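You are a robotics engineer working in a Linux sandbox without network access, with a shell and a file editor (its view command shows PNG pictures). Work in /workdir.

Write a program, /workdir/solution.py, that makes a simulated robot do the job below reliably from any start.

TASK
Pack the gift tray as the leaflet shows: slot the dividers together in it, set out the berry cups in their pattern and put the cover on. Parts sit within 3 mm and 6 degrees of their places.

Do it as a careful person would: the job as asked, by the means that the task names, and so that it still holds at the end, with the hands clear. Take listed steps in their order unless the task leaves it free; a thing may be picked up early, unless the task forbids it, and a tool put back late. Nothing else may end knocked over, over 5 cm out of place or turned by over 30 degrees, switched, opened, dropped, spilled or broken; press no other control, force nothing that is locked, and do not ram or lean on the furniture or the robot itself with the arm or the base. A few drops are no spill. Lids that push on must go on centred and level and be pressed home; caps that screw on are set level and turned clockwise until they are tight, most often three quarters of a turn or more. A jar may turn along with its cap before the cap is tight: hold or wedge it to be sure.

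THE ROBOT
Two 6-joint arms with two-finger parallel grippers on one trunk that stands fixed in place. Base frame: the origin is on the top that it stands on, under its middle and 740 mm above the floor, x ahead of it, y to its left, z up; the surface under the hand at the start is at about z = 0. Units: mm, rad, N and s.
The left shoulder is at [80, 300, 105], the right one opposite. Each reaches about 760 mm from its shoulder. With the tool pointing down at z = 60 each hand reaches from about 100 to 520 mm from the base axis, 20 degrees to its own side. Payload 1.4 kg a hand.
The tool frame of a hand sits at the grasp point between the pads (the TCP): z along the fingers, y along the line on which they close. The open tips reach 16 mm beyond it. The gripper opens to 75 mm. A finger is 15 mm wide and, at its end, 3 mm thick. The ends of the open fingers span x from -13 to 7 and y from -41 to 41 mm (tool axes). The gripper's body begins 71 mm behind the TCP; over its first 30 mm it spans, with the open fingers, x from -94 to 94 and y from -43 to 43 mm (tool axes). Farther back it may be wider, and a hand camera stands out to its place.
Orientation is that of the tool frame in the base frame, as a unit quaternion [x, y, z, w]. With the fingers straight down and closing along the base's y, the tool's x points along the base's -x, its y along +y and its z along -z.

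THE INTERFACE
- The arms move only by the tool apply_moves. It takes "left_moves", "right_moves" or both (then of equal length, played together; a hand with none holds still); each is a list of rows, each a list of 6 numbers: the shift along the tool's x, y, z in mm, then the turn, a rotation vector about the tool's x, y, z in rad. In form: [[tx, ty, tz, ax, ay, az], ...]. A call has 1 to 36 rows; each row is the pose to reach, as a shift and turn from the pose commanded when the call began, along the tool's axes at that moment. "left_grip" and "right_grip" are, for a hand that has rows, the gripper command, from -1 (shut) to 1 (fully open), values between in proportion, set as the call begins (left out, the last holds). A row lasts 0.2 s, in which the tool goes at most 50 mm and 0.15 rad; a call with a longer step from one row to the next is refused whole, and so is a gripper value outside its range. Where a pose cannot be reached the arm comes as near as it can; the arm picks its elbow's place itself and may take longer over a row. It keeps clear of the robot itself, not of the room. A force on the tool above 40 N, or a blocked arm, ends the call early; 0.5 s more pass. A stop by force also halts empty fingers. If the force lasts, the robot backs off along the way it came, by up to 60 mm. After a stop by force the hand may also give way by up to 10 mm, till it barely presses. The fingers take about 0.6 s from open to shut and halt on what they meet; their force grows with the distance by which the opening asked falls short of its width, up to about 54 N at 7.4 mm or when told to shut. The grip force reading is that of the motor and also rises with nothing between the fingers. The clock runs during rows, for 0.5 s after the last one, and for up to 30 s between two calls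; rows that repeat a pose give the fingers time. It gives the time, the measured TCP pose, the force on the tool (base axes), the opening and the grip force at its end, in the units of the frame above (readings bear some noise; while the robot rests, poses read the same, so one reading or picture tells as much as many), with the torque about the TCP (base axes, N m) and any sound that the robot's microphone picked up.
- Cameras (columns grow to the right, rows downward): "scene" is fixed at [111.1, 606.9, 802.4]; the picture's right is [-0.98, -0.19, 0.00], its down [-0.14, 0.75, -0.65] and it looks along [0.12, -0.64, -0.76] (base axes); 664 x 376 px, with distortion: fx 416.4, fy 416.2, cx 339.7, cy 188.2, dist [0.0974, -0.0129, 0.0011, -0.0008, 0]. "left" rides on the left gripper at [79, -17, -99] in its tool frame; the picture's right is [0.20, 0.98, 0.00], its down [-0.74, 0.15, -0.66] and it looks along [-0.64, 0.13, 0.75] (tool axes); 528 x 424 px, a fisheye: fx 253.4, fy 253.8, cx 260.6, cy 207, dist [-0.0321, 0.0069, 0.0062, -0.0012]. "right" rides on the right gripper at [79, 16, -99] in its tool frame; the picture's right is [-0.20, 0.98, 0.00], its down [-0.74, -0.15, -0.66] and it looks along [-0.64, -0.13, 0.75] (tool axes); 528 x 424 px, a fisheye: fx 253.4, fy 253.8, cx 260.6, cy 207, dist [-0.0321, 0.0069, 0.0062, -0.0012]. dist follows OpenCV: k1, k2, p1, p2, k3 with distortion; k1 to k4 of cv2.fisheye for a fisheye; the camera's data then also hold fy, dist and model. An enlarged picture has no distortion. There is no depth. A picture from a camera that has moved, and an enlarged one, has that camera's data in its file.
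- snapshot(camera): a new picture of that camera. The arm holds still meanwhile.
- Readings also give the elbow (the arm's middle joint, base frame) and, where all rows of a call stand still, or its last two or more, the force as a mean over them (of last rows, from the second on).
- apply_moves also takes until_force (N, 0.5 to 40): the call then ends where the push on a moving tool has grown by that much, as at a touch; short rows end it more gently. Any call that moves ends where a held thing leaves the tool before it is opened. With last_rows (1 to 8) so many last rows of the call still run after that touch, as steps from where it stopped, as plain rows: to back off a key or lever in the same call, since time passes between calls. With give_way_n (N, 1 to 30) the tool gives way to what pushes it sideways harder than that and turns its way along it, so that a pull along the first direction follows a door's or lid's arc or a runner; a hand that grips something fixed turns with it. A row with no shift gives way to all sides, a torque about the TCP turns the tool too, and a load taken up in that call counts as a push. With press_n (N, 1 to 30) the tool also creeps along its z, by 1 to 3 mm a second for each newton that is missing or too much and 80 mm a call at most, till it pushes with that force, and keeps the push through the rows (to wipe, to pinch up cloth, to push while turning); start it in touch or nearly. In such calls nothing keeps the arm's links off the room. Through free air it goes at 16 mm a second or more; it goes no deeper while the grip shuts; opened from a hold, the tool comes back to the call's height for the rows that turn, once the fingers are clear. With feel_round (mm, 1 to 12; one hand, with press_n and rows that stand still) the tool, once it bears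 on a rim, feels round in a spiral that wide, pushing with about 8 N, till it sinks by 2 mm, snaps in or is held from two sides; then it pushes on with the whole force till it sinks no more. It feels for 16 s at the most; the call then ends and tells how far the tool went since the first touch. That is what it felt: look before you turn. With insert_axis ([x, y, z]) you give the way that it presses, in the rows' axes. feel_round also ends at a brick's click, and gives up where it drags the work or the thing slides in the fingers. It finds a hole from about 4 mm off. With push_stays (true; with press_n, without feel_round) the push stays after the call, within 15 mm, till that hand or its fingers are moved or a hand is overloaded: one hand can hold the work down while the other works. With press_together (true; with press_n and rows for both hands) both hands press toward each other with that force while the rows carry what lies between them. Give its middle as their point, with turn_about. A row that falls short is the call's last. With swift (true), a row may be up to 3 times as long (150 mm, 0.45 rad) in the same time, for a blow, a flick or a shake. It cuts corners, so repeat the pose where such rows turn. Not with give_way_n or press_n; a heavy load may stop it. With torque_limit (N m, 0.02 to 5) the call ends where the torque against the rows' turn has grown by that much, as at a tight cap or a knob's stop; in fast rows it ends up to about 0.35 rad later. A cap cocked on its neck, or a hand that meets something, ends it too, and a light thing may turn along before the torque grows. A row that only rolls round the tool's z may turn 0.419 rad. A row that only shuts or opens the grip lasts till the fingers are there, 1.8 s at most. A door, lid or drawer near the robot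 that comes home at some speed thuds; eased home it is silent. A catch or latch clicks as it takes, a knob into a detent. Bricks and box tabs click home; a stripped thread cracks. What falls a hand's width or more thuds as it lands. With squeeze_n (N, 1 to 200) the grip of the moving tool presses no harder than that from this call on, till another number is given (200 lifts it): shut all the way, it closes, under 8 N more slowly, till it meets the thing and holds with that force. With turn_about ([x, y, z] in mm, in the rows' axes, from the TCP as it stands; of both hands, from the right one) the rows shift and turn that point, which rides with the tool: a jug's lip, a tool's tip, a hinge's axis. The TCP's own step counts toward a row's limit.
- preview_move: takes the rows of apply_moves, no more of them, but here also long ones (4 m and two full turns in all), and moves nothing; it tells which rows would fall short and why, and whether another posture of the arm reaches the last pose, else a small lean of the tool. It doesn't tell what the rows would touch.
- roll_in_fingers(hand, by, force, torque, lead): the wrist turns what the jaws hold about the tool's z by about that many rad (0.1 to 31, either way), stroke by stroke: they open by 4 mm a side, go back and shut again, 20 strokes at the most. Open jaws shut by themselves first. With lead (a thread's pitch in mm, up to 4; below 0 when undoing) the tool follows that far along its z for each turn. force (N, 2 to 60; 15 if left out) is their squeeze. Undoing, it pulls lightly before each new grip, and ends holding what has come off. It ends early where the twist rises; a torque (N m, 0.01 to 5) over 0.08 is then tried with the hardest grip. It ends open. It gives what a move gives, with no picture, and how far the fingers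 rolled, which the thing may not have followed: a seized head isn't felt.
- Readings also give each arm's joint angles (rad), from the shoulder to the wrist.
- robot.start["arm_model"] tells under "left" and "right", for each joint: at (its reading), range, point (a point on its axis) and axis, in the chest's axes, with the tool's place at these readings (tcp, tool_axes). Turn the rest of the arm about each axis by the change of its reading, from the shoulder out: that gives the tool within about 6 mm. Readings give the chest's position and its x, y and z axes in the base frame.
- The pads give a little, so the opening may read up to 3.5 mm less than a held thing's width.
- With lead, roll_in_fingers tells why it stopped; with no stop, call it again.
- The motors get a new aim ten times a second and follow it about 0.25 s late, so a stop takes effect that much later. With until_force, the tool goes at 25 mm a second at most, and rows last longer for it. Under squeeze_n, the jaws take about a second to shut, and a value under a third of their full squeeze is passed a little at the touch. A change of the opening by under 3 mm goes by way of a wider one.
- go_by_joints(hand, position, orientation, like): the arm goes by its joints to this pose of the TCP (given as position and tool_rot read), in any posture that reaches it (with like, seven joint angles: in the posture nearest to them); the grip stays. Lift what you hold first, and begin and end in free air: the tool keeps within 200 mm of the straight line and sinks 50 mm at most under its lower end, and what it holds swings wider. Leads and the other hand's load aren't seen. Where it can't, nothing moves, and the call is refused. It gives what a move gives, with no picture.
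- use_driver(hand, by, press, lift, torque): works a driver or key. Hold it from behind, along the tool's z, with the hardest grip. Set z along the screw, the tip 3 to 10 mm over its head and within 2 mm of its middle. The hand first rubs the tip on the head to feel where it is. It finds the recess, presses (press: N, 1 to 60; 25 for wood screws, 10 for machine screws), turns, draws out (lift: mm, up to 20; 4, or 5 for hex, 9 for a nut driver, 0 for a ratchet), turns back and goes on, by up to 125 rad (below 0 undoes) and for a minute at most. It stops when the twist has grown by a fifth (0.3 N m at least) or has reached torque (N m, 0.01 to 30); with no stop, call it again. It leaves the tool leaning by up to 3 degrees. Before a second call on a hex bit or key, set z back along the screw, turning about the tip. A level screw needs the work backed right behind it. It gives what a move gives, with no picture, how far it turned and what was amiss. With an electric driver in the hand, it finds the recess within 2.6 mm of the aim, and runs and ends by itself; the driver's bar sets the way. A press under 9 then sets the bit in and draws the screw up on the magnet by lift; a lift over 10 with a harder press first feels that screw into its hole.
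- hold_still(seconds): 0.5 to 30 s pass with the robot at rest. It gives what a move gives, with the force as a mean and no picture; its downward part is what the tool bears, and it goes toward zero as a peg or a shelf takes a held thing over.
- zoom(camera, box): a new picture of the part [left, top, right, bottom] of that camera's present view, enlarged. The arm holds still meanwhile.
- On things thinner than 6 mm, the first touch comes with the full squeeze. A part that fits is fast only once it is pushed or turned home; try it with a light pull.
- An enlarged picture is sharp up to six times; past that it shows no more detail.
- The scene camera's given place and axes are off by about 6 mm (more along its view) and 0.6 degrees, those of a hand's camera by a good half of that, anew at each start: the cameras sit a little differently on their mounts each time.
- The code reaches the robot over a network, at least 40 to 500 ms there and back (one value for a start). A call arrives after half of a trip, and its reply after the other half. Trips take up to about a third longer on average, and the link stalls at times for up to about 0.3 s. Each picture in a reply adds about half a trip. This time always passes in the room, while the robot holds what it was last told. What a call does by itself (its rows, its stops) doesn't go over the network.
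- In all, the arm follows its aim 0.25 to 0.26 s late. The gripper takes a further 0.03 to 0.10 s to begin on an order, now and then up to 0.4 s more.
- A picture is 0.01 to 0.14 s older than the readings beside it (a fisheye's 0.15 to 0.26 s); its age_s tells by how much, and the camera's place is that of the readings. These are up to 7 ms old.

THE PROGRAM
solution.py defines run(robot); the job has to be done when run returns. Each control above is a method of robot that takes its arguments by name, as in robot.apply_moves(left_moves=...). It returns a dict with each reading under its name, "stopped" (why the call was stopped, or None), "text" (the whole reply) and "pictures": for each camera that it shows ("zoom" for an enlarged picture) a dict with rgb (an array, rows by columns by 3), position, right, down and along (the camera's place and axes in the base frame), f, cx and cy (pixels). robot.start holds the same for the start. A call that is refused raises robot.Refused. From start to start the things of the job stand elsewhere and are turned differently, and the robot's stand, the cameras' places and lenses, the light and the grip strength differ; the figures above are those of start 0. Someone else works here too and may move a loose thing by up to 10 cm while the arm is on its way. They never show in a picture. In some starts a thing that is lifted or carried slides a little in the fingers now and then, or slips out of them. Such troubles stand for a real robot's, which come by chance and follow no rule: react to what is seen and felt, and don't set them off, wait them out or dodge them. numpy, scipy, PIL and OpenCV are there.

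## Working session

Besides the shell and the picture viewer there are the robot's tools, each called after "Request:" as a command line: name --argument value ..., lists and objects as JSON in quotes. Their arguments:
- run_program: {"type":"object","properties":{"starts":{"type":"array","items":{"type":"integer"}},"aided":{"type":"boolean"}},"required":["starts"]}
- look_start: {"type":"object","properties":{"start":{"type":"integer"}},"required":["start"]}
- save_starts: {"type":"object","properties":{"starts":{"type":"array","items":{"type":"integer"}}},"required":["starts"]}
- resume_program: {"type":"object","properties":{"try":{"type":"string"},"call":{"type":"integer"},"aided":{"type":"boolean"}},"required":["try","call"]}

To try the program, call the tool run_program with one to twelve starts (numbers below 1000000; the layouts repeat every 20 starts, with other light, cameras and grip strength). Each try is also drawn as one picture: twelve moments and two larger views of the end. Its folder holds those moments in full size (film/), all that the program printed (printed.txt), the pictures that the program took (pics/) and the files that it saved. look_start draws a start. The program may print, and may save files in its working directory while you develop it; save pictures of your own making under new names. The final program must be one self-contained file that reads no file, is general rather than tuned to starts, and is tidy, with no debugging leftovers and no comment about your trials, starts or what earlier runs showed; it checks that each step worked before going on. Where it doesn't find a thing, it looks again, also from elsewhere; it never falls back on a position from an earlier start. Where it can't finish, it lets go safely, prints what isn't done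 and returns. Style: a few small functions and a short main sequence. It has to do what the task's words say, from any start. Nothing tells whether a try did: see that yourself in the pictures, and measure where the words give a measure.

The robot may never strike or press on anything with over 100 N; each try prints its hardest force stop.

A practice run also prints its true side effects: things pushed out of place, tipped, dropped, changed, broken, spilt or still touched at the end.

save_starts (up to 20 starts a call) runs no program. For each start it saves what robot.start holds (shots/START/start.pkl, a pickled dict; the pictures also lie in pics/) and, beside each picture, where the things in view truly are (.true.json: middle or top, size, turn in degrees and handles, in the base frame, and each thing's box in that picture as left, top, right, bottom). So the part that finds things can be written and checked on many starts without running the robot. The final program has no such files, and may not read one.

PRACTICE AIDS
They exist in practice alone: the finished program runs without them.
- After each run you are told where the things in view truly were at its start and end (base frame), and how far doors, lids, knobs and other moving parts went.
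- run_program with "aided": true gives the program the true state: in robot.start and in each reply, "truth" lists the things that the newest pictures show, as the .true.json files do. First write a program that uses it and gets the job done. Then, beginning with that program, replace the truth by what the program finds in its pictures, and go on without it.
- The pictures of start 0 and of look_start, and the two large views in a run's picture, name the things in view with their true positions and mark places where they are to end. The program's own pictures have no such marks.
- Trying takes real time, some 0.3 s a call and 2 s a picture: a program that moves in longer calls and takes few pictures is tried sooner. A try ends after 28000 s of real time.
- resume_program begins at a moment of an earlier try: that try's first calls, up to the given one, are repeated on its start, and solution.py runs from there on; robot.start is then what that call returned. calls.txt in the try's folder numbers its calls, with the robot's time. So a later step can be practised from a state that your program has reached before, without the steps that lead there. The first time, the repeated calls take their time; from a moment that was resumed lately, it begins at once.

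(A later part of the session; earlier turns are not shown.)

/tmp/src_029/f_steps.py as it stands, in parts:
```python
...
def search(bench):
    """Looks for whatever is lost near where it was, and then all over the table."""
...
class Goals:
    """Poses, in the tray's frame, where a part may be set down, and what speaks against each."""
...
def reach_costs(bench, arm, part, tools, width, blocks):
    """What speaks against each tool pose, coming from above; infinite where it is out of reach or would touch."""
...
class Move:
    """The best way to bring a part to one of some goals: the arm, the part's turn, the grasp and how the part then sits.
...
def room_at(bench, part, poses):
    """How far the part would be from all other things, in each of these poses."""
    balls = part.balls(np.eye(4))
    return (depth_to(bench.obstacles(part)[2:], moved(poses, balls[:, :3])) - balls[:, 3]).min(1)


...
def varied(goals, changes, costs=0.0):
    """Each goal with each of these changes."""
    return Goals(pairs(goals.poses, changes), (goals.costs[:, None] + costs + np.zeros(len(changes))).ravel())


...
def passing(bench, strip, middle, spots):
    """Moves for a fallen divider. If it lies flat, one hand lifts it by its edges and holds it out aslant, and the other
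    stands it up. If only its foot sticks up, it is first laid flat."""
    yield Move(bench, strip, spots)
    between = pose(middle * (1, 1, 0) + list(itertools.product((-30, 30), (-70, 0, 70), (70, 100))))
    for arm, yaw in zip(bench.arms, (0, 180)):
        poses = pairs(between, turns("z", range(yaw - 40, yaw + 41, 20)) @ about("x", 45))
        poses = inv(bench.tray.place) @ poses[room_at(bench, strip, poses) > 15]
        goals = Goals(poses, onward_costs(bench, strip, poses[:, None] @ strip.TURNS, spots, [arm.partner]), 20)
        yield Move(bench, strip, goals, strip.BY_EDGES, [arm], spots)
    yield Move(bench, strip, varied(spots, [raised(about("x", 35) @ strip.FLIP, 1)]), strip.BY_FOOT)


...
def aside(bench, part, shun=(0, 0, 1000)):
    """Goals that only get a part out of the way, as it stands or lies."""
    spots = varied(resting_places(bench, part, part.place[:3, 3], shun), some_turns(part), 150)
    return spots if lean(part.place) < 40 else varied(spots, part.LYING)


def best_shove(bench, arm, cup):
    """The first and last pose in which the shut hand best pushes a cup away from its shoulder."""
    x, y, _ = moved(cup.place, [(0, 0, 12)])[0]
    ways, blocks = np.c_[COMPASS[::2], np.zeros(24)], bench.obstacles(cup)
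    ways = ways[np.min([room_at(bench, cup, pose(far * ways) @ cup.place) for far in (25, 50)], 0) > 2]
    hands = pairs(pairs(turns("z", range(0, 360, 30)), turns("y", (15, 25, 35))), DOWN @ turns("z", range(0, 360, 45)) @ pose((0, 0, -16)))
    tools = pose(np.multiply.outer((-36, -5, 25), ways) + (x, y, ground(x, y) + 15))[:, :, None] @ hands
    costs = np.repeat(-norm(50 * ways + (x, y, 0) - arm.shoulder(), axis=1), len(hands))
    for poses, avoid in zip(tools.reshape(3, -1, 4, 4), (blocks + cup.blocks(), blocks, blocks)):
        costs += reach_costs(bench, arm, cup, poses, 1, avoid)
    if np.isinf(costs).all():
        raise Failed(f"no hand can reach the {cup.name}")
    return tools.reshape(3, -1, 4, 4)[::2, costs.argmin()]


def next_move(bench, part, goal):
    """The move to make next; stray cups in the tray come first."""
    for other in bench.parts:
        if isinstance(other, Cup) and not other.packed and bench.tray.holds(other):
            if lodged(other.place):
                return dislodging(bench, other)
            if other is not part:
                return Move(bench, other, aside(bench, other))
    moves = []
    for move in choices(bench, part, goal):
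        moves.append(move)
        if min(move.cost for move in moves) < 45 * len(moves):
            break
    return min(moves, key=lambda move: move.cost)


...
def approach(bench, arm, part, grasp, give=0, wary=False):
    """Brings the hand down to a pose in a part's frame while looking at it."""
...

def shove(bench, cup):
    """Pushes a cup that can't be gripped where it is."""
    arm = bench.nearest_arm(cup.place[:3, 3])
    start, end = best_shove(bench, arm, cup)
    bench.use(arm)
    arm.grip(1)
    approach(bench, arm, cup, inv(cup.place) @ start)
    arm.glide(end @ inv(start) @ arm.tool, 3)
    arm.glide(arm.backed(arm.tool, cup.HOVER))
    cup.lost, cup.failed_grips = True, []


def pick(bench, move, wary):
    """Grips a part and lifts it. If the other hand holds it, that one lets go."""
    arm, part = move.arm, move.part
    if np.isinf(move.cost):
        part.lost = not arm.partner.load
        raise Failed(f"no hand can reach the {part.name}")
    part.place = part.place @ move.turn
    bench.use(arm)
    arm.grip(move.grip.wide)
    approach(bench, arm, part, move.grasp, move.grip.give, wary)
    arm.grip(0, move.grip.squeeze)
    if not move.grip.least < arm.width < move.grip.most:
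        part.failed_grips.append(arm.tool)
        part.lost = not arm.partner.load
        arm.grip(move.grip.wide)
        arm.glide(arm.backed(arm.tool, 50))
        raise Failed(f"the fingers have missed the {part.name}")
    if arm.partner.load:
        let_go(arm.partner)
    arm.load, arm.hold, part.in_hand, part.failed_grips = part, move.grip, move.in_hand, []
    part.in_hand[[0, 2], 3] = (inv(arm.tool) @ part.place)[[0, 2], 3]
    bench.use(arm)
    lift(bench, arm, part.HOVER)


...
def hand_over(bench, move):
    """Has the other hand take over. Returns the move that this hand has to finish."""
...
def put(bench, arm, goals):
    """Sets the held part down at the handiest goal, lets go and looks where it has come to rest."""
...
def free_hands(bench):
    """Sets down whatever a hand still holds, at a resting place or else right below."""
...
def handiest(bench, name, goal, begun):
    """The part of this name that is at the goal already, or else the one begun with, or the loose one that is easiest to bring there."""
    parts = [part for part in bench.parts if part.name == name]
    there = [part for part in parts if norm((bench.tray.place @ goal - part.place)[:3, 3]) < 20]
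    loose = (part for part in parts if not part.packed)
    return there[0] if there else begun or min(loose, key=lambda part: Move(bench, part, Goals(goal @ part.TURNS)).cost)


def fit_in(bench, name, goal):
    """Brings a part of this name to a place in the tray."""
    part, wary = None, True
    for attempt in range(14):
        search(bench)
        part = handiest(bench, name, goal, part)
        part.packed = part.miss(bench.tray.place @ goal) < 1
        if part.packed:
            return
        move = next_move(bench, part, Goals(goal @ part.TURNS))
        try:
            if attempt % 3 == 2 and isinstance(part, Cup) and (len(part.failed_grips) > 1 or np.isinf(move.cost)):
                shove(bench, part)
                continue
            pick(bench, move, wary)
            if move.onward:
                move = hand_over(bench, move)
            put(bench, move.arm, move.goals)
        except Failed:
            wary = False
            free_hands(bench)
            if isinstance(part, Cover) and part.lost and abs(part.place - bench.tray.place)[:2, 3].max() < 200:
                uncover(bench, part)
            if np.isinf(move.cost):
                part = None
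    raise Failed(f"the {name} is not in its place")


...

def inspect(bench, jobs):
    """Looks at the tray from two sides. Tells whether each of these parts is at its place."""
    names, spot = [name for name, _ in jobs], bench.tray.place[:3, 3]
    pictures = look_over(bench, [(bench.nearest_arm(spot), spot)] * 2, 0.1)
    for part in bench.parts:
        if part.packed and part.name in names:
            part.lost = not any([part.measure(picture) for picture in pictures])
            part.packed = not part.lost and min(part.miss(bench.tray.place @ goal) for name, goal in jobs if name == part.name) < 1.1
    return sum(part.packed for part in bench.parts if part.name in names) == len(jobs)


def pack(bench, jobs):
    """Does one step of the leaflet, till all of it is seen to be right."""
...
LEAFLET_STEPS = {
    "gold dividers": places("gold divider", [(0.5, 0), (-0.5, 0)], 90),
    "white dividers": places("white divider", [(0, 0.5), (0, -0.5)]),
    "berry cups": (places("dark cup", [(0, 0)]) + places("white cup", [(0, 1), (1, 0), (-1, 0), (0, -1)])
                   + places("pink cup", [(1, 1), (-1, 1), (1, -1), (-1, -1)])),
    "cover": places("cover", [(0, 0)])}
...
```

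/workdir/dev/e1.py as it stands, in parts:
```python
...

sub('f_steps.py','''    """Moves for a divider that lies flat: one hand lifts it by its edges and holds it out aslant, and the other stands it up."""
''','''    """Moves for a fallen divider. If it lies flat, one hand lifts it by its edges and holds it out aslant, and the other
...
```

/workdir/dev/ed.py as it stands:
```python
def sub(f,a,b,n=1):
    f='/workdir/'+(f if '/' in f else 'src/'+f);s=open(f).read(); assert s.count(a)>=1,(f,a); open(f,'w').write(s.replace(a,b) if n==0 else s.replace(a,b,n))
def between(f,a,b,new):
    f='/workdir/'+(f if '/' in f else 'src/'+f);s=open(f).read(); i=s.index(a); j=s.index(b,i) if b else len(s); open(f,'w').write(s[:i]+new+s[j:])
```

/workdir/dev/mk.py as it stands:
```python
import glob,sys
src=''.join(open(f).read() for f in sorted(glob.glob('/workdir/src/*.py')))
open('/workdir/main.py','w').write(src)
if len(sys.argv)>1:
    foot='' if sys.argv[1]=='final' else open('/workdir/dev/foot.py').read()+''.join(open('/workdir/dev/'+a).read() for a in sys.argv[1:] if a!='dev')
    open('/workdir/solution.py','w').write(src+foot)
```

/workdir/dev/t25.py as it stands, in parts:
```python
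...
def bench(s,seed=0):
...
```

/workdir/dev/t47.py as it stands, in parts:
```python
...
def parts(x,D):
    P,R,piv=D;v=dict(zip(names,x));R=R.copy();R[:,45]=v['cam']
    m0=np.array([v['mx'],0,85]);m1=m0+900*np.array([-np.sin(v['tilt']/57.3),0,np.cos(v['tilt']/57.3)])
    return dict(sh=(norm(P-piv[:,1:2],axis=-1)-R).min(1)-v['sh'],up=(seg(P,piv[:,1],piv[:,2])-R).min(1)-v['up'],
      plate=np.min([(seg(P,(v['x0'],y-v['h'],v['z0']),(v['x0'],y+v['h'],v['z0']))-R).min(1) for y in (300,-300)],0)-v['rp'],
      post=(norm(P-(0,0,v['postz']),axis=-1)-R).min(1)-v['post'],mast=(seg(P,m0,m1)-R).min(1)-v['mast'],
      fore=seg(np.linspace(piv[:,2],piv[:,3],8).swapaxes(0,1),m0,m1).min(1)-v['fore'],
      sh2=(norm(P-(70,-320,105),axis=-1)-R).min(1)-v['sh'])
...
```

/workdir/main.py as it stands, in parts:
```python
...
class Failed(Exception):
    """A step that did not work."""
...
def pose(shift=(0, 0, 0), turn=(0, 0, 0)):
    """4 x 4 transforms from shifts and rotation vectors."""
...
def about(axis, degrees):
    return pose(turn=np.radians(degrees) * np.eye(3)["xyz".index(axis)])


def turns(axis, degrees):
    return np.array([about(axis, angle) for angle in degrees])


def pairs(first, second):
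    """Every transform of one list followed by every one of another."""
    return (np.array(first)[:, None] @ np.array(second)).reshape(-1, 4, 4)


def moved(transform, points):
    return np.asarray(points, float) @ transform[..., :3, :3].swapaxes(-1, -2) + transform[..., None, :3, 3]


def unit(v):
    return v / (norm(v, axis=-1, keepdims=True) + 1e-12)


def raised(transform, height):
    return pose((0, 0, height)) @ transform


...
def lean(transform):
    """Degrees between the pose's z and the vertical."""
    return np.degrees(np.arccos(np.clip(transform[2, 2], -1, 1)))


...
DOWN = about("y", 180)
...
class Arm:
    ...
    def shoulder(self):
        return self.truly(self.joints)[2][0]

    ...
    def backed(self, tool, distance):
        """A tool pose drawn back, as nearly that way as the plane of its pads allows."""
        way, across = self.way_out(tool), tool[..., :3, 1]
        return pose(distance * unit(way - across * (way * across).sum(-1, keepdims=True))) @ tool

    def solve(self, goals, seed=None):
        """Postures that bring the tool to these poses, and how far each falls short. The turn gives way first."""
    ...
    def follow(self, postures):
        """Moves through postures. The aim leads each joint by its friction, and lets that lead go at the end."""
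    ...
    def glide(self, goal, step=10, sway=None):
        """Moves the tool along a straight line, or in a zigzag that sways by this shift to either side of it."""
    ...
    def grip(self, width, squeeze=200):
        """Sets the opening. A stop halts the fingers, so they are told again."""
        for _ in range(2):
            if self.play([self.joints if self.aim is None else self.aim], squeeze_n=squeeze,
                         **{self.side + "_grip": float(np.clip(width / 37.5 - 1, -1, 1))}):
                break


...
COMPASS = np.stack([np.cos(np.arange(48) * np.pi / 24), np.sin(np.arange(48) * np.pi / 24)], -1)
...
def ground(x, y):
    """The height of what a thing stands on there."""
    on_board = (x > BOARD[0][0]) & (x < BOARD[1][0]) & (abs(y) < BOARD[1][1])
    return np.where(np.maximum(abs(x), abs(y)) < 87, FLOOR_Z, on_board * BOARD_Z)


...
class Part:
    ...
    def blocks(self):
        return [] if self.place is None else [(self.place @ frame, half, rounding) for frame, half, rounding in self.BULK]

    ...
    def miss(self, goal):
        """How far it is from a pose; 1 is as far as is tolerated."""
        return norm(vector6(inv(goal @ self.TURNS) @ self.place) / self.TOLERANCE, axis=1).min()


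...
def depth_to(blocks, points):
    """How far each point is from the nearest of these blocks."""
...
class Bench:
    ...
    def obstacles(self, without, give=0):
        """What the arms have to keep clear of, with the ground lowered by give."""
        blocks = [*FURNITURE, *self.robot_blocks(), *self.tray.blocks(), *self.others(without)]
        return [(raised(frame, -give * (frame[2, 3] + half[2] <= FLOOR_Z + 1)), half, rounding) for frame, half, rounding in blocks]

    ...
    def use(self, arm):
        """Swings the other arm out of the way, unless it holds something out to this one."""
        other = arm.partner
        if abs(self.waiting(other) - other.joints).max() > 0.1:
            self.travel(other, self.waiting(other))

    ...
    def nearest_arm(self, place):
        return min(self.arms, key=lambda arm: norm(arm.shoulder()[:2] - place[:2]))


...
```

```bash
cd /workdir/dev; python - <<'E'
from ed import *
between('f_steps.py','def fit_in(','def inspect(','''def make(bench, move, wary):
    pick(bench, move, wary)
    if move.onward:
        move = hand_over(bench, move)
    put(bench, move.arm, move.goals)


def fit_in(bench, name, goal):
    """Brings a part of this name to a place in the tray. If it has ended a little off, the next try aims against that."""
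    part, wary = None, True
    for attempt in range(16):
        search(bench)
        part = handiest(bench, name, goal, part)
        part.packed = part.miss(bench.tray.place @ goal) < 1
        if part.packed:
            return
        off = (inv(bench.tray.place) @ part.place - goal)[:3, 3]
        move = next_move(bench, part, Goals(pose(off * (-0.5, -0.5, 0) * (norm(off) < 5)) @ goal @ part.TURNS))
        try:
            if attempt % 3 == 2 and not isinstance(part, Cover) and (len(part.failed_grips) > 1 or np.isinf(move.cost)):
                shove(bench, part)
            else:
                make(bench, move, wary)
        except Failed:
            wary = False
            free_hands(bench)
            if isinstance(part, Cover) and part.lost and abs(part.place - bench.tray.place)[:2, 3].max() < 200:
                uncover(bench, part)
    raise Failed(f"the {name} is not in its place")


def uncover(bench, cover):
    """Sets aside a cover that may have fallen on the cups, and sees to them again."""
    for _ in range(5):
        search(bench)
        try:
            make(bench, Move(bench, cover, aside(bench, cover)), False)
        except Failed:
            free_hands(bench)
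        else:
            return pack(bench, LEAFLET_STEPS["berry cups"])
    raise Failed("the cover can't be taken off the cups")


''')
E
python mk.py; cat > t87.py <<'E'
# planner: flat strips beside walls
from t25 import *
def flat(x,y,yaw,z=13): return pose((x,y,z))@about('z',yaw)@about('x',90)@pose((0,0,-14))
CASES=[(15,111,0),(15,118,0),(15,125,0),(15,135,0),(-45,-111,0),(111,0,90),(-111,0,90),(-62,0,90,18),(0,0,90,18),(-53,255,90),(162,0,90),(210,0,90),(-100,255,90),(-5,255,90)]
if __name__=='__main__':
  for s in map(int,sys.argv[1:]):
    b=bench(s);res=[]
    for c in CASES:
        S=b.parts[0];keep=S.place;S.place=flat(*c)
        if room_at(b,S,S.place[None])<-1.5: S.place=keep;continue
        m=next_move(b,S,Goals(LEAFLET_STEPS['gold dividers'][0][1]@S.TURNS))
        res.append('%s %s %.0f'%(c[:2],m.part.name[:6],m.cost));S.place=keep
    print(s,*res,sep='; ',flush=True)
E
time python t87.py 3 7
```

```text
3; (15, 111) gold d inf; (15, 118) gold d inf; (15, 125) gold d 102; (15, 135) gold d 102; (-45, -111) gold d inf; (111, 0) gold d inf; (-111, 0) white  163; (-62, 0) white  163; (0, 0) gold d 103; (-53, 255) cover 164; (162, 0) gold d inf; (210, 0) gold d inf; (-100, 255) gold d 112
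7; (15, 111) gold d inf; (15, 118) gold d inf; (15, 125) gold d 102; (15, 135) gold d 102; (-45, -111) gold d 105; (111, 0) gold d inf; (-111, 0) white  167; (-62, 0) white  167; (0, 0) gold d 102; (-53, 255) gold d inf; (162, 0) gold d inf; (210, 0) gold d inf; (-100, 255) gold d 110; (-5, 255) cover 172
real	4m49.928s
user	4m45.569s
sys	0m2.870s
```

```bash
cd /workdir/dev; python - <<'E'
from ed import *
sub('f_steps.py','''                uncover(bench, part)
    raise''','''                uncover(bench, part)
            if np.isinf(move.cost) and attempt % 3 == 2:
                part = None
    raise''')
sub('f_steps.py','''    yield Move(bench, strip, varied(spots, [raised(about("x", 35) @ strip.FLIP, 1)]), strip.BY_FOOT)
''','''    cramped = np.maximum(55 - room_at(bench, strip, bench.tray.place @ spots.poses), 0)
    yield Move(bench, strip, varied(Goals(spots.poses, spots.costs + cramped), [raised(about("x", 35) @ strip.FLIP, 1)]), strip.BY_FOOT)
''')
between('f_steps.py','def best_shove(','def next_move(','''def cup_pushes(bench, arm, cup):
    """Strokes of the shut hand, each as three poses, that push a cup along; the farther from the shoulder, the lower their costs."""
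    x, y, _ = moved(cup.place, [(0, 0, 12)])[0]
    ways = np.c_[COMPASS[::2], np.zeros(24)]
    ways = ways[np.min([room_at(bench, cup, pose(far * ways) @ cup.place) for far in (25, 50)], 0) > 2]
    hands = pairs(pairs(turns("z", range(0, 360, 30)), turns("y", (15, 25, 35))), DOWN @ turns("z", range(0, 360, 45)) @ pose((0, 0, -16)))
    strokes = (pose(np.multiply.outer((-36, -5, 25), ways) + (x, y, ground(x, y) + 15))[:, :, None] @ hands).reshape(3, -1, 4, 4)
    return strokes, reach_costs(bench, arm, cup, strokes[0], 1, cup.blocks()) - np.repeat(norm(50 * ways + (x, y, 0) - arm.shoulder(), axis=1), len(hands))


def strip_drags(bench, arm, strip):
    """The same for a flat divider, which the hand presses on and draws to its freer side."""
    middle, across = moved(strip.place, [(0, 0, 14)])[0], unit(strip.place[:3, 2] * (1, 1, 0))
    way = max((across, -across), key=lambda way: depth_to(bench.obstacles(strip)[2:], middle + 40 * way + (0, 0, 25)))
    hands = pairs(turns("z", range(0, 360, 15)), DOWN @ turns("y", (-15, 0, 15)) @ pose((0, 0, -16)))
    return pose(middle + np.outer((0, 8, 40), way) - (0, 0, 6))[:, None] @ hands, 0


''')
between('f_steps.py','def shove(','def pick(','''def shove(bench, part):
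    """Shifts a part that can't be gripped where it is."""
    arm, give = bench.nearest_arm(part.place[:3, 3]), 12 * isinstance(part, Strip)
    strokes, costs = (strip_drags if give else cup_pushes)(bench, arm, part)
    costs = costs + sum(reach_costs(bench, arm, part, tools, 1, bench.obstacles(part, give)) for tools in strokes)
    if np.isinf(costs).all():
        raise Failed(f"no hand can reach the {part.name}")
    stroke = inv(part.place) @ strokes[:, costs.argmin()]
    bench.use(arm)
    arm.grip(1)
    approach(bench, arm, part, stroke[0], give)
    arm.follow(arm.solve(part.place @ np.linspace(stroke[0], stroke[2], 20), arm.joints)[0])
    arm.glide(arm.backed(arm.tool, part.HOVER))
    part.lost, part.failed_grips = True, []


''')
E
python mk.py; sed -i "s/^_wrap(None, 'shove'.*/_wrap(None, 'shove', before=lambda b, c: say('SHOVE', c.name, v6(c.place).round()))/" foot.py; grep -n "best_shove" *.py | head
```

```text
t25.py:32:    s,e=best_shove(b,b.nearest_arm(cup.place[:3,3]),cup);d=unit((e-s)[:3,3]);cup.place=pose(45*d)@cup.place;out.append('SHOVE%.0f   '%np.degrees(np.arctan2(d[1],d[0])))
t60.py:14:    try: s,e=best_shove(b,arm,cup)
t61.py:25:        try: best_shove(b,cup);sh='shove'
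```

```bash
cd /workdir/dev; python - <<'E'
from ed import *
sub('f_steps.py','if np.isinf(move.cost) and attempt % 3 == 2:','if np.isinf(move.cost):')
sub('f_steps.py','''        try:
            if attempt % 3 == 2 and not isinstance(part, Cover) and (len(part.failed_grips) > 1 or np.isinf(move.cost)):
''','''        stuck = attempt % 3 == 2 and (len(part.failed_grips) > 1 or np.isinf(move.cost))
        try:
            if stuck and (isinstance(part, Cup) or abs(lean(part.place) - 90) < 25):
''')
E
python mk.py; cat > t88.py <<'E'
from t87 import *
for s in (3,7):
    b=bench(s)
    for c in CASES:
        S=b.parts[0];keep=S.place;S.place=flat(*c)
        if room_at(b,S,S.place[None])<-1.5: S.place=keep;continue
        arm=b.nearest_arm(S.place[:3,3]);st,co=strip_drags(b,arm,S)
        co=co+sum(reach_costs(b,arm,S,t,1,b.obstacles(S,12)) for t in st)
        print(s,c,'%.0f'%co.min(),(st[2,0]-st[0,0])[:2,3].round(),end='; ');S.place=keep
    print()
E
python t88.py; sed -n '/^def fit_in/,/^def uncover/p' ../src/f_steps.py
```

```text
3 (15, 111, 0) 15 [ 0. 40.]; 3 (15, 118, 0) 15 [ 0. 40.]; 3 (15, 125, 0) 15 [ 0. 40.]; 3 (15, 135, 0) 15 [ 0. 40.]; 3 (-45, -111, 0) 15 [  0. -40.]; 3 (111, 0, 90) 29 [-40.   0.]; 3 (-111, 0, 90) inf [-40.   0.]; 3 (-62, 0, 90, 18) 15 [40. -0.]; 3 (0, 0, 90, 18) 15 [40. -0.]; 3 (-53, 255, 90) 15 [-40.   0.]; 3 (162, 0, 90) 16 [-40.   0.]; 3 (210, 0, 90) 16 [-40.   0.]; 3 (-100, 255, 90) 12 [-40.   0.]; 
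7 (15, 111, 0) 15 [ 0. 40.]; 7 (15, 118, 0) 15 [ 0. 40.]; 7 (15, 125, 0) 15 [ 0. 40.]; 7 (15, 135, 0) 15 [ 0. 40.]; 7 (-45, -111, 0) 15 [  0. -40.]; 7 (111, 0, 90) 29 [-40.   0.]; 7 (-111, 0, 90) 16 [-40.   0.]; 7 (-62, 0, 90, 18) 15 [40. -0.]; 7 (0, 0, 90, 18) 15 [40. -0.]; 7 (-53, 255, 90) 15 [-40.   0.]; 7 (162, 0, 90) 16 [-40.   0.]; 7 (210, 0, 90) 16 [-40.   0.]; 7 (-100, 255, 90) 12 [-40.   0.]; 7 (-5, 255, 90) 15 [40.  0.]; 
def fit_in(bench, name, goal):
    """Brings a part of this name to a place in the tray. If it has ended a little off, the next try aims against that."""
    part, wary = None, True
    for attempt in range(16):
        search(bench)
        part = handiest(bench, name, goal, part)
        part.packed = part.miss(bench.tray.place @ goal) < 1
        if part.packed:
            return
        off = (inv(bench.tray.place) @ part.place - goal)[:3, 3]
        move = next_move(bench, part, Goals(pose(off * (-0.5, -0.5, 0) * (norm(off) < 5)) @ goal @ part.TURNS))
        stuck = attempt % 3 == 2 and (len(part.failed_grips) > 1 or np.isinf(move.cost))
        try:
            if stuck and (isinstance(part, Cup) or abs(lean(part.place) - 90) < 25):
                shove(bench, part)
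            else:
                make(bench, move, wary)
        except Failed:
            wary = False
            free_hands(bench)
            if isinstance(part, Cover) and part.lost and abs(part.place - bench.tray.place)[:2, 3].max() < 200:
                uncover(bench, part)
            if np.isinf(move.cost):
                part = None
    raise Failed(f"the {name} is not in its place")


def uncover(bench, cover):
```

```bash
cd /workdir/dev; python mk.py dev x4.py x5.py
```

```text
(no output)
```

Request:
run_program --starts '[1020,2003,2007,2021]' --aided true

```text
start 1020: the program ran to its end; ended at 1343 s after 758 calls; force stops 0; side effects: none; picture: runs/030_start1020/film.png
truly, at the start (base frame, mm): divider strip middle [215.0, 235.0, 26.0], turned -90.0 degrees; divider strip middle [260.0, 235.0, 26.0], turned -90.0 degrees; divider strip middle [430.0, -20.0, 26.0], turned -90.0 degrees; divider strip middle [475.0, -20.0, 26.0], turned -90.0 degrees; berry cup middle [355.0, -273.0, 37.0], turned -34.0 degrees; berry cup middle [420.0, -167.0, 37.0], turned -131.0 degrees; berry cup middle [156.0, -227.0, 25.0], turned -162.0 degrees; berry cup middle [201.0, -410.0, 25.0], turned -115.0 degrees; berry cup middle [491.0, -286.0, 37.0], turned -167.0 degrees; berry cup middle [138.0, -69.0, 25.0], turned -30.0 degrees; berry cup middle [310.0, -185.0, 37.0], turned 172.0 degrees; berry cup middle [377.0, -408.0, 25.0], turned -124.0 degrees; berry cup middle [430.0, -262.0, 37.0], turned 99.0 degrees; gift cover middle [400.0, 235.0, 56.0], turned -90.0 degrees; gift tray parts board middle [340.0, -20.0, 12.0], turned -90.0 degrees; gift tray middle [290.0, -20.0, 29.0], turned -90.0 degrees
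truly, at the end (base frame, mm): divider strip middle [261.0, -20.0, 31.0], turned -90.0 degrees; divider strip middle [319.0, -21.0, 31.0], turned -90.0 degrees; divider strip middle [290.0, 8.0, 31.0], turned -180.0 degrees; divider strip middle [290.0, -49.0, 31.0], turned -180.0 degrees; berry cup middle [346.0, 35.0, 42.0], turned 11.0 degrees; berry cup middle [291.0, -76.0, 42.0], turned 170.0 degrees; berry cup middle [232.0, -76.0, 42.0], turned 48.0 degrees; berry cup middle [235.0, -20.0, 42.0], turned 92.0 degrees; berry cup middle [291.0, -20.0, 42.0], turned -101.0 degrees; berry cup middle [290.0, 36.0, 42.0], turned -30.0 degrees; berry cup middle [234.0, 35.0, 42.0], turned -146.0 degrees; berry cup middle [347.0, -22.0, 42.0], turned -20.0 degrees; berry cup middle [347.0, -78.0, 42.0], turned 144.0 degrees; gift cover middle [291.0, -21.0, 61.0], turned -90.0 degrees; truffle middle [300.0, 688.0, 8.0], turned 126.0 degrees; chocolate heart middle [178.0, 762.0, 0.0], turned -90.0 degrees

start 2003: the program ran to its end; ended at 967 s after 399 calls; force stops 0; side effects: none; picture: runs/030_start2003/film.png
truly, at the start (base frame, mm): divider strip middle [215.0, 35.0, 26.0], turned -90.0 degrees; divider strip middle [260.0, 35.0, 26.0], turned -90.0 degrees; divider strip middle [430.0, -220.0, 26.0], turned -90.0 degrees; divider strip middle [475.0, -220.0, 26.0], turned -90.0 degrees; berry cup middle [305.0, -513.0, 37.0], turned -11.0 degrees; berry cup middle [479.0, -398.0, 37.0], turned -110.0 degrees; berry cup middle [337.0, -581.0, 37.0], turned 120.0 degrees; berry cup middle [145.0, -512.0, 25.0], turned -71.0 degrees; berry cup middle [130.0, -181.0, 25.0], turned -157.0 degrees; berry cup middle [186.0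, -608.0, 25.0], turned -57.0 degrees; berry cup middle [456.0, -643.0, 19.0], turned 138.0 degrees; berry cup middle [313.0, -420.0, 37.0], turned -134.0 degrees; berry cup middle [229.0, -503.0, 37.0], turned 24.0 degrees; gift cover middle [382.0, 131.0, 56.0], turned -3.0 degrees; truffle middle [300.0, 488.0, 8.0], turned 126.0 degrees; truffle middle [200.0, 483.0, 8.0], turned 36.0 degrees
truly, at the end (base frame, mm): divider strip middle [319.0, -220.0, 31.0], turned -90.0 degrees; divider strip middle [262.0, -219.0, 31.0], turned -90.0 degrees; divider strip middle [411.0, -222.0, 20.0], turned -90.0 degrees; divider strip middle [291.0, -191.0, 31.0], turned 0.0 degrees; berry cup middle [305.0, -513.0, 37.0], turned -11.0 degrees; berry cup middle [479.0, -398.0, 37.0], turned -110.0 degrees; berry cup middle [337.0, -581.0, 37.0], turned 120.0 degrees; berry cup middle [145.0, -512.0, 25.0], turned -71.0 degrees; berry cup middle [130.0, -181.0, 25.0], turned -157.0 degrees; berry cup middle [186.0, -608.0, 25.0], turned -57.0 degrees; berry cup middle [456.0, -643.0, 19.0], turned 138.0 degrees; berry cup middle [313.0, -420.0, 37.0], turned -134.0 degrees; berry cup middle [229.0, -503.0, 37.0], turned 24.0 degrees; gift cover middle [382.0, 131.0, 56.0], turned -3.0 degrees; truffle middle [300.0, 488.0, 8.0], turned 126.0 degrees; gift tray middle [290.0, -219.0, 29.0], turned -90.0 degrees
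Not done: white dividers (the white divider is not in its place).

start 2007: the program ran to its end; ended at 1244 s after 483 calls; force stops 0; side effects: none; picture: runs/030_start2007/film.png
truly, at the start (base frame, mm): divider strip middle [215.0, 435.0, 26.0], turned -90.0 degrees; divider strip middle [260.0, 435.0, 26.0], turned -90.0 degrees; divider strip middle [430.0, 180.0, 26.0], turned -90.0 degrees; divider strip middle [475.0, 180.0, 26.0], turned -90.0 degrees; berry cup middle [132.0, -30.0, 25.0], turned 77.0 degrees; berry cup middle [415.0, -224.0, 25.0], turned 102.0 degrees; berry cup middle [363.0, -53.0, 37.0], turned 165.0 degrees; berry cup middle [452.0, -133.0, 37.0], turned -150.0 degrees; berry cup middle [269.0, -119.0, 37.0], turned 57.0 degrees; berry cup middle [289.0, -30.0, 37.0], turned 101.0 degrees; berry cup middle [203.0, -136.0, 37.0], turned 8.0 degrees; berry cup middle [307.0, -228.0, 25.0], turned 124.0 degrees; gift cover middle [456.0, 516.0, 53.0], turned 80.0 degrees; gift tray parts board middle [340.0, 180.0, 12.0], turned -90.0 degrees; gift tray middle [290.0, 180.0, 29.0], turned -90.0 degrees; gift tray leaflet middle [618.0, 158.0, 133.0], turned -90.0 degrees
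truly, at the end (base frame, mm): divider strip middle [261.0, 181.0, 31.0], turned 90.0 degrees; divider strip middle [318.0, 181.0, 31.0], turned 90.0 degrees; divider strip middle [417.0, 177.0, 22.0], turned -90.0 degrees; divider strip middle [290.0, 209.0, 31.0], turned 180.0 degrees; berry cup middle [132.0, -30.0, 25.0], turned 77.0 degrees; berry cup middle [415.0, -224.0, 25.0], turned 102.0 degrees; berry cup middle [363.0, -53.0, 37.0], turned 165.0 degrees; berry cup middle [452.0, -133.0, 37.0], turned -150.0 degrees; berry cup middle [144.0, 213.0, 25.0], turned -85.0 degrees; berry cup middle [269.0, -119.0, 37.0], turned 57.0 degrees; berry cup middle [289.0, -30.0, 37.0], turned 101.0 degrees; berry cup middle [203.0, -136.0, 37.0], turned 8.0 degrees; berry cup middle [307.0, -228.0, 25.0], turned 124.0 degrees; gift cover middle [456.0, 517.0, 53.0], turned 79.0 degrees; gift tray middle [290.0, 181.0, 29.0], turned -90.0 degrees; gift tray parts board middle [340.0, 180.0, 12.0], turned -90.0 degrees
Not done: white dividers (the white divider is not in its place).

start 2021: the program ran to its end; ended at 561 s after 314 calls; force stops 0; side effects: none; picture: runs/030_start2021/film.png
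truly, at the start (base frame, mm): divider strip middle [215.0, 435.0, 26.0], turned -90.0 degrees; divider strip middle [260.0, 435.0, 26.0], turned -90.0 degrees; divider strip middle [430.0, 180.0, 26.0], turned -90.0 degrees; divider strip middle [475.0, 180.0, 26.0], turned -90.0 degrees; berry cup middle [138.0, 105.0, 25.0], turned 8.0 degrees; berry cup middle [327.0, -154.0, 37.0], turned 92.0 degrees; berry cup middle [220.0, -94.0, 37.0], turned 14.0 degrees; berry cup middle [458.0, -182.0, 37.0], turned 21.0 degrees; berry cup middle [135.0, 41.0, 25.0], turned -34.0 degrees; berry cup middle [387.0, -228.0, 25.0], turned -170.0 degrees; berry cup middle [462.0, -113.0, 37.0], turned -136.0 degrees; berry cup middle [149.0, -154.0, 25.0], turned -96.0 degrees; berry cup middle [349.0, -64.0, 37.0], turned -64.0 degrees; gift cover middle [400.0, 435.0, 56.0], turned -90.0 degrees; gift tray parts board middle [340.0, 180.0, 12.0], turned -90.0 degrees; gift tray middle [290.0, 180.0, 29.0], turned -90.0 degrees
truly, at the end (base frame, mm): divider strip middle [262.0, 179.0, 31.0], turned -90.0 degrees; divider strip middle [319.0, 179.0, 31.0], turned 90.0 degrees; divider strip middle [290.0, 208.0, 31.0], turned 0.0 degrees; divider strip middle [290.0, 151.0, 31.0], turned -180.0 degrees; berry cup middle [215.0, -1.0, 37.0], turned 9.0 degrees; berry cup middle [327.0, -154.0, 37.0], turned 92.0 degrees; berry cup middle [220.0, -94.0, 37.0], turned 14.0 degrees; berry cup middle [458.0, -182.0, 37.0], turned 21.0 degrees; berry cup middle [135.0, 41.0, 25.0], turned -34.0 degrees; berry cup middle [387.0, -228.0, 25.0], turned -170.0 degrees; berry cup middle [462.0, -113.0, 37.0], turned -136.0 degrees; berry cup middle [149.0, -154.0, 25.0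], turned -96.0 degrees; berry cup middle [349.0, -64.0, 37.0], turned -64.0 degrees; gift cover middle [400.0, 435.0, 56.0], turned -90.0 degrees; gift tray middle [290.0, 179.0, 29.0], turned -90.0 degrees; gift tray parts board middle [340.0, 180.0, 12.0], turned -90.0 degrees
```

```bash
cd /workdir; ls; ls tries 2>/dev/null | tail -20; wc -l src/*.py
```

```text
dev
m.png
main.py
mont.py
pics
runs
shots
solution.py
src
start0
tab.py
  110 src/a_geometry.py
  253 src/b_picture.py
  196 src/c_arm.py
  372 src/d_parts.py
  144 src/e_bench.py
  589 src/f_steps.py
 1664 total
```

```bash
cd /workdir; cat dev/lg.sh; dev/lg.sh 030_start2003 'found|FIND|PICK|PUT|DROP|SHOVE|UNCOVER|HANDOVER|THREAD|DONE|FAILED|NOT HOME|INSPECT|!!|END' | cut -c1-220 | head -70
```

```text
#!/bin/bash
# usage: lg.sh run [grep pattern] [from] [to]
cut -c1-5,17-215 /workdir/runs/$1/log.txt | sed 's/  */ /g; s/\[ /[/g; s/ \]/]/g; s/-0\. /0 /g; s/\. / /g; s/\.\]/]/g; s/est-true/e-t/; s/shares/sh/; s/share/sh/' | grep -E "${2:-.}" | awk -F'[][ ]' -v a=${3:-0} -v b=${4:-99999} '{n=$2+0} n>=a && n<=b'
[28 found [('cover', [95, 354], 0), ('dark c', [-161, 39], 0), ('white ', [22, -201], 0), ('pink c', [167, -399], 100), ('white ', [-145, -293], 0), ('pink c', [46, -362], 0), ('white ', [-104, -389], 0
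[28 PICK gold divider [-75 255 12 0 0 90] 2 goals cost 16 right tilt 0
[38 DROP gold divider 0.0 8 [-81 252 40 6 7 90]
[48 FIND gold divider ok lean 127 [-71.5 252.9 29.3 95.5 95.3 47.8] e-t [-0.27 -0.13 -0.12] tilt 126 yaw -90.0
[48 found [('cover', [94, 351], 0), ('dark c', [-161, 39], 0), ('white ', [22, -201], 0), ('pink c', [167, -399], 100), ('white ', [-145, -293], 0), ('pink c', [46, -362], 0), ('white ', [-104, -389], 0
[48 PICK gold divider [-71 253 29 95 95 48] 52 goals cost 108 right OTHERGRIP ROLLED tilt 28
[59 PUT gold divider 52 right tilt 29
[75 FIND gold divider ok lean 90 [128.3 -290 13.4 41.9 100.7 100.6] e-t [0.28 -0.13 0.42] tilt 90 yaw 135.0
[75 found all
[75 PICK gold divider [128 -290 13 42 101 101] 20 goals cost 101 right OTHERGRIP tilt 0
[87 HANDOVER
[90 PICK gold divider [5 291 97 0 -69 -166] 52 goals cost 67 left tilt 46
[103 PUT gold divider 52 left tilt 46
[123 PICK gold divider [15 136 12 0 0 0] 2 goals cost 16 right tilt 0
[134 PUT gold divider 2 right tilt 0
[143 THREAD True looks 1
[149 DONE gold divider [28.5 0] 0.20
[149 PICK gold divider [-30 255 12 0 0 90] 2 goals cost 19 right tilt 11
[159 DROP gold divider 0.0 -4 [-27 253 34 -4 -2 90]
[169 FIND gold divider ok lean 0 [-25.8 253.8 24.9 0.2 0.1 90] e-t [0.27 -0.21 0.92] tilt 0 yaw -90.0
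[169 found all
[169 PICK gold divider [-26 254 25 0 0 90] 2 goals cost 19 right tilt 11
[180 PUT gold divider 2 right tilt 11
[190 THREAD True looks 1
[194 DONE gold divider [-28.5 0] 0.16
[198 INSPECT True
[198 PICK white divider [140 0 12 0 0 90] 2 goals cost 16 right tilt 0
[209 DROP white divider 0.0 8 [137 0 49 6 -6 -90]
[218 FIND white divider ok lean 119 [133.7 -2.1 26.9 -89.9 -89.6 53.1] e-t [0.43 -0.05 0.19] tilt 120 yaw -90.0
[218 found all
[218 PICK white divider [134 -2 27 -90 -90 53] 2 goals cost inf left tilt 116
[218 FAILED no hand can reach the white divider
[224 FIND white divider ok lean 120 [133.5 -1.8 27.7 -91.2 -90.5 52.6] e-t [0.37 0.16 0.64] tilt 120 yaw -90.0
[224 found all
[224 PICK white divider [185 0 12 0 0 90] 2 goals cost 16 right tilt 0
[235 DROP white divider 0.0 -8 [189 0 49 -6 7 -90]
[244 FIND white divider ok lean 90 [195.3 2.2 13.2 69.2 69.1 69.3] e-t [0.35 0.18 0.28] tilt 90 yaw -90.0
[244 found all
[244 PICK white divider [195 2 13 69 69 69] 20 goals cost 153 right OTHERGRIP tilt 0
[256 HANDOVER
[259 PICK white divider [-51 152 94 19 54 130] 52 goals cost 67 left tilt 46
[272 PUT white divider 52 left tilt 49
[286 PICK white divider [15 134 12 0 0 -0] 2 goals cost 16 right tilt 0
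[297 PUT white divider 2 right tilt 0
[304 THREAD True looks 1
[308 DONE white divider [0 28.5] 0.14
[308 PICK white divider [133 -2 28 -91 -90 53] 2 goals cost inf left tilt 118
[308 FAILED no hand can reach the white divider
[314 FIND white divider ok lean 118 [133.6 -2.1 26.9 -89.8 -89.6 53.4] e-t [0.34 -0.1 0.2] tilt 120 yaw -90.0
[314 found all
[314 PICK white divider [134 -2 27 -90 -90 53] 2 goals cost inf left tilt 116
[314 FAILED no hand can reach the white divider
[320 FIND white divider ok lean 120 [133.4 -1.8 27.4 -91.1 -90.5 52.7] e-t [0.32 0.19 0.39] tilt 120 yaw -90.0
[320 found all
[320 PICK white divider [133 -2 27 -91 -90 53] 2 goals cost inf left tilt 117
[320 FAILED no hand can reach the white divider
[326 FIND white divider ok lean 120 [133.4 -1.9 27.2 -90.9 -90.4 52.7] e-t [0.23 0.11 0.25] tilt 120 yaw -90.0
[326 found all
[326 PICK white divider [133 -2 27 -91 -90 53] 2 goals cost inf left tilt 117
[326 FAILED no hand can reach the white divider
[332 FIND white divider ok lean 120 [133.4 -1.9 27.2 -90.9 -90.5 52.6] e-t [0.3 0.09 0.19] tilt 120 yaw -90.0
[332 found all
[332 PICK white divider [133 -2 27 -91 -90 53] 2 goals cost inf left tilt 117
[332 FAILED no hand can reach the white divider
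[338 FIND white divider ok lean 120 [133.4 -1.8 27.4 -90.9 -90.4 52.8] e-t [0.28 0.14 0.39] tilt 120 yaw -90.0
[338 found all
[338 PICK white divider [133 -2 27 -91 -90 53] 2 goals cost inf left tilt 117
[338 FAILED no hand can reach the white divider
[344 FIND white divider ok lean 120 [133.5 -1.8 27.3 -91 -90.5 52.7] e-t [0.34 0.15 0.35] tilt 120 yaw -90.0
[344 found all
```

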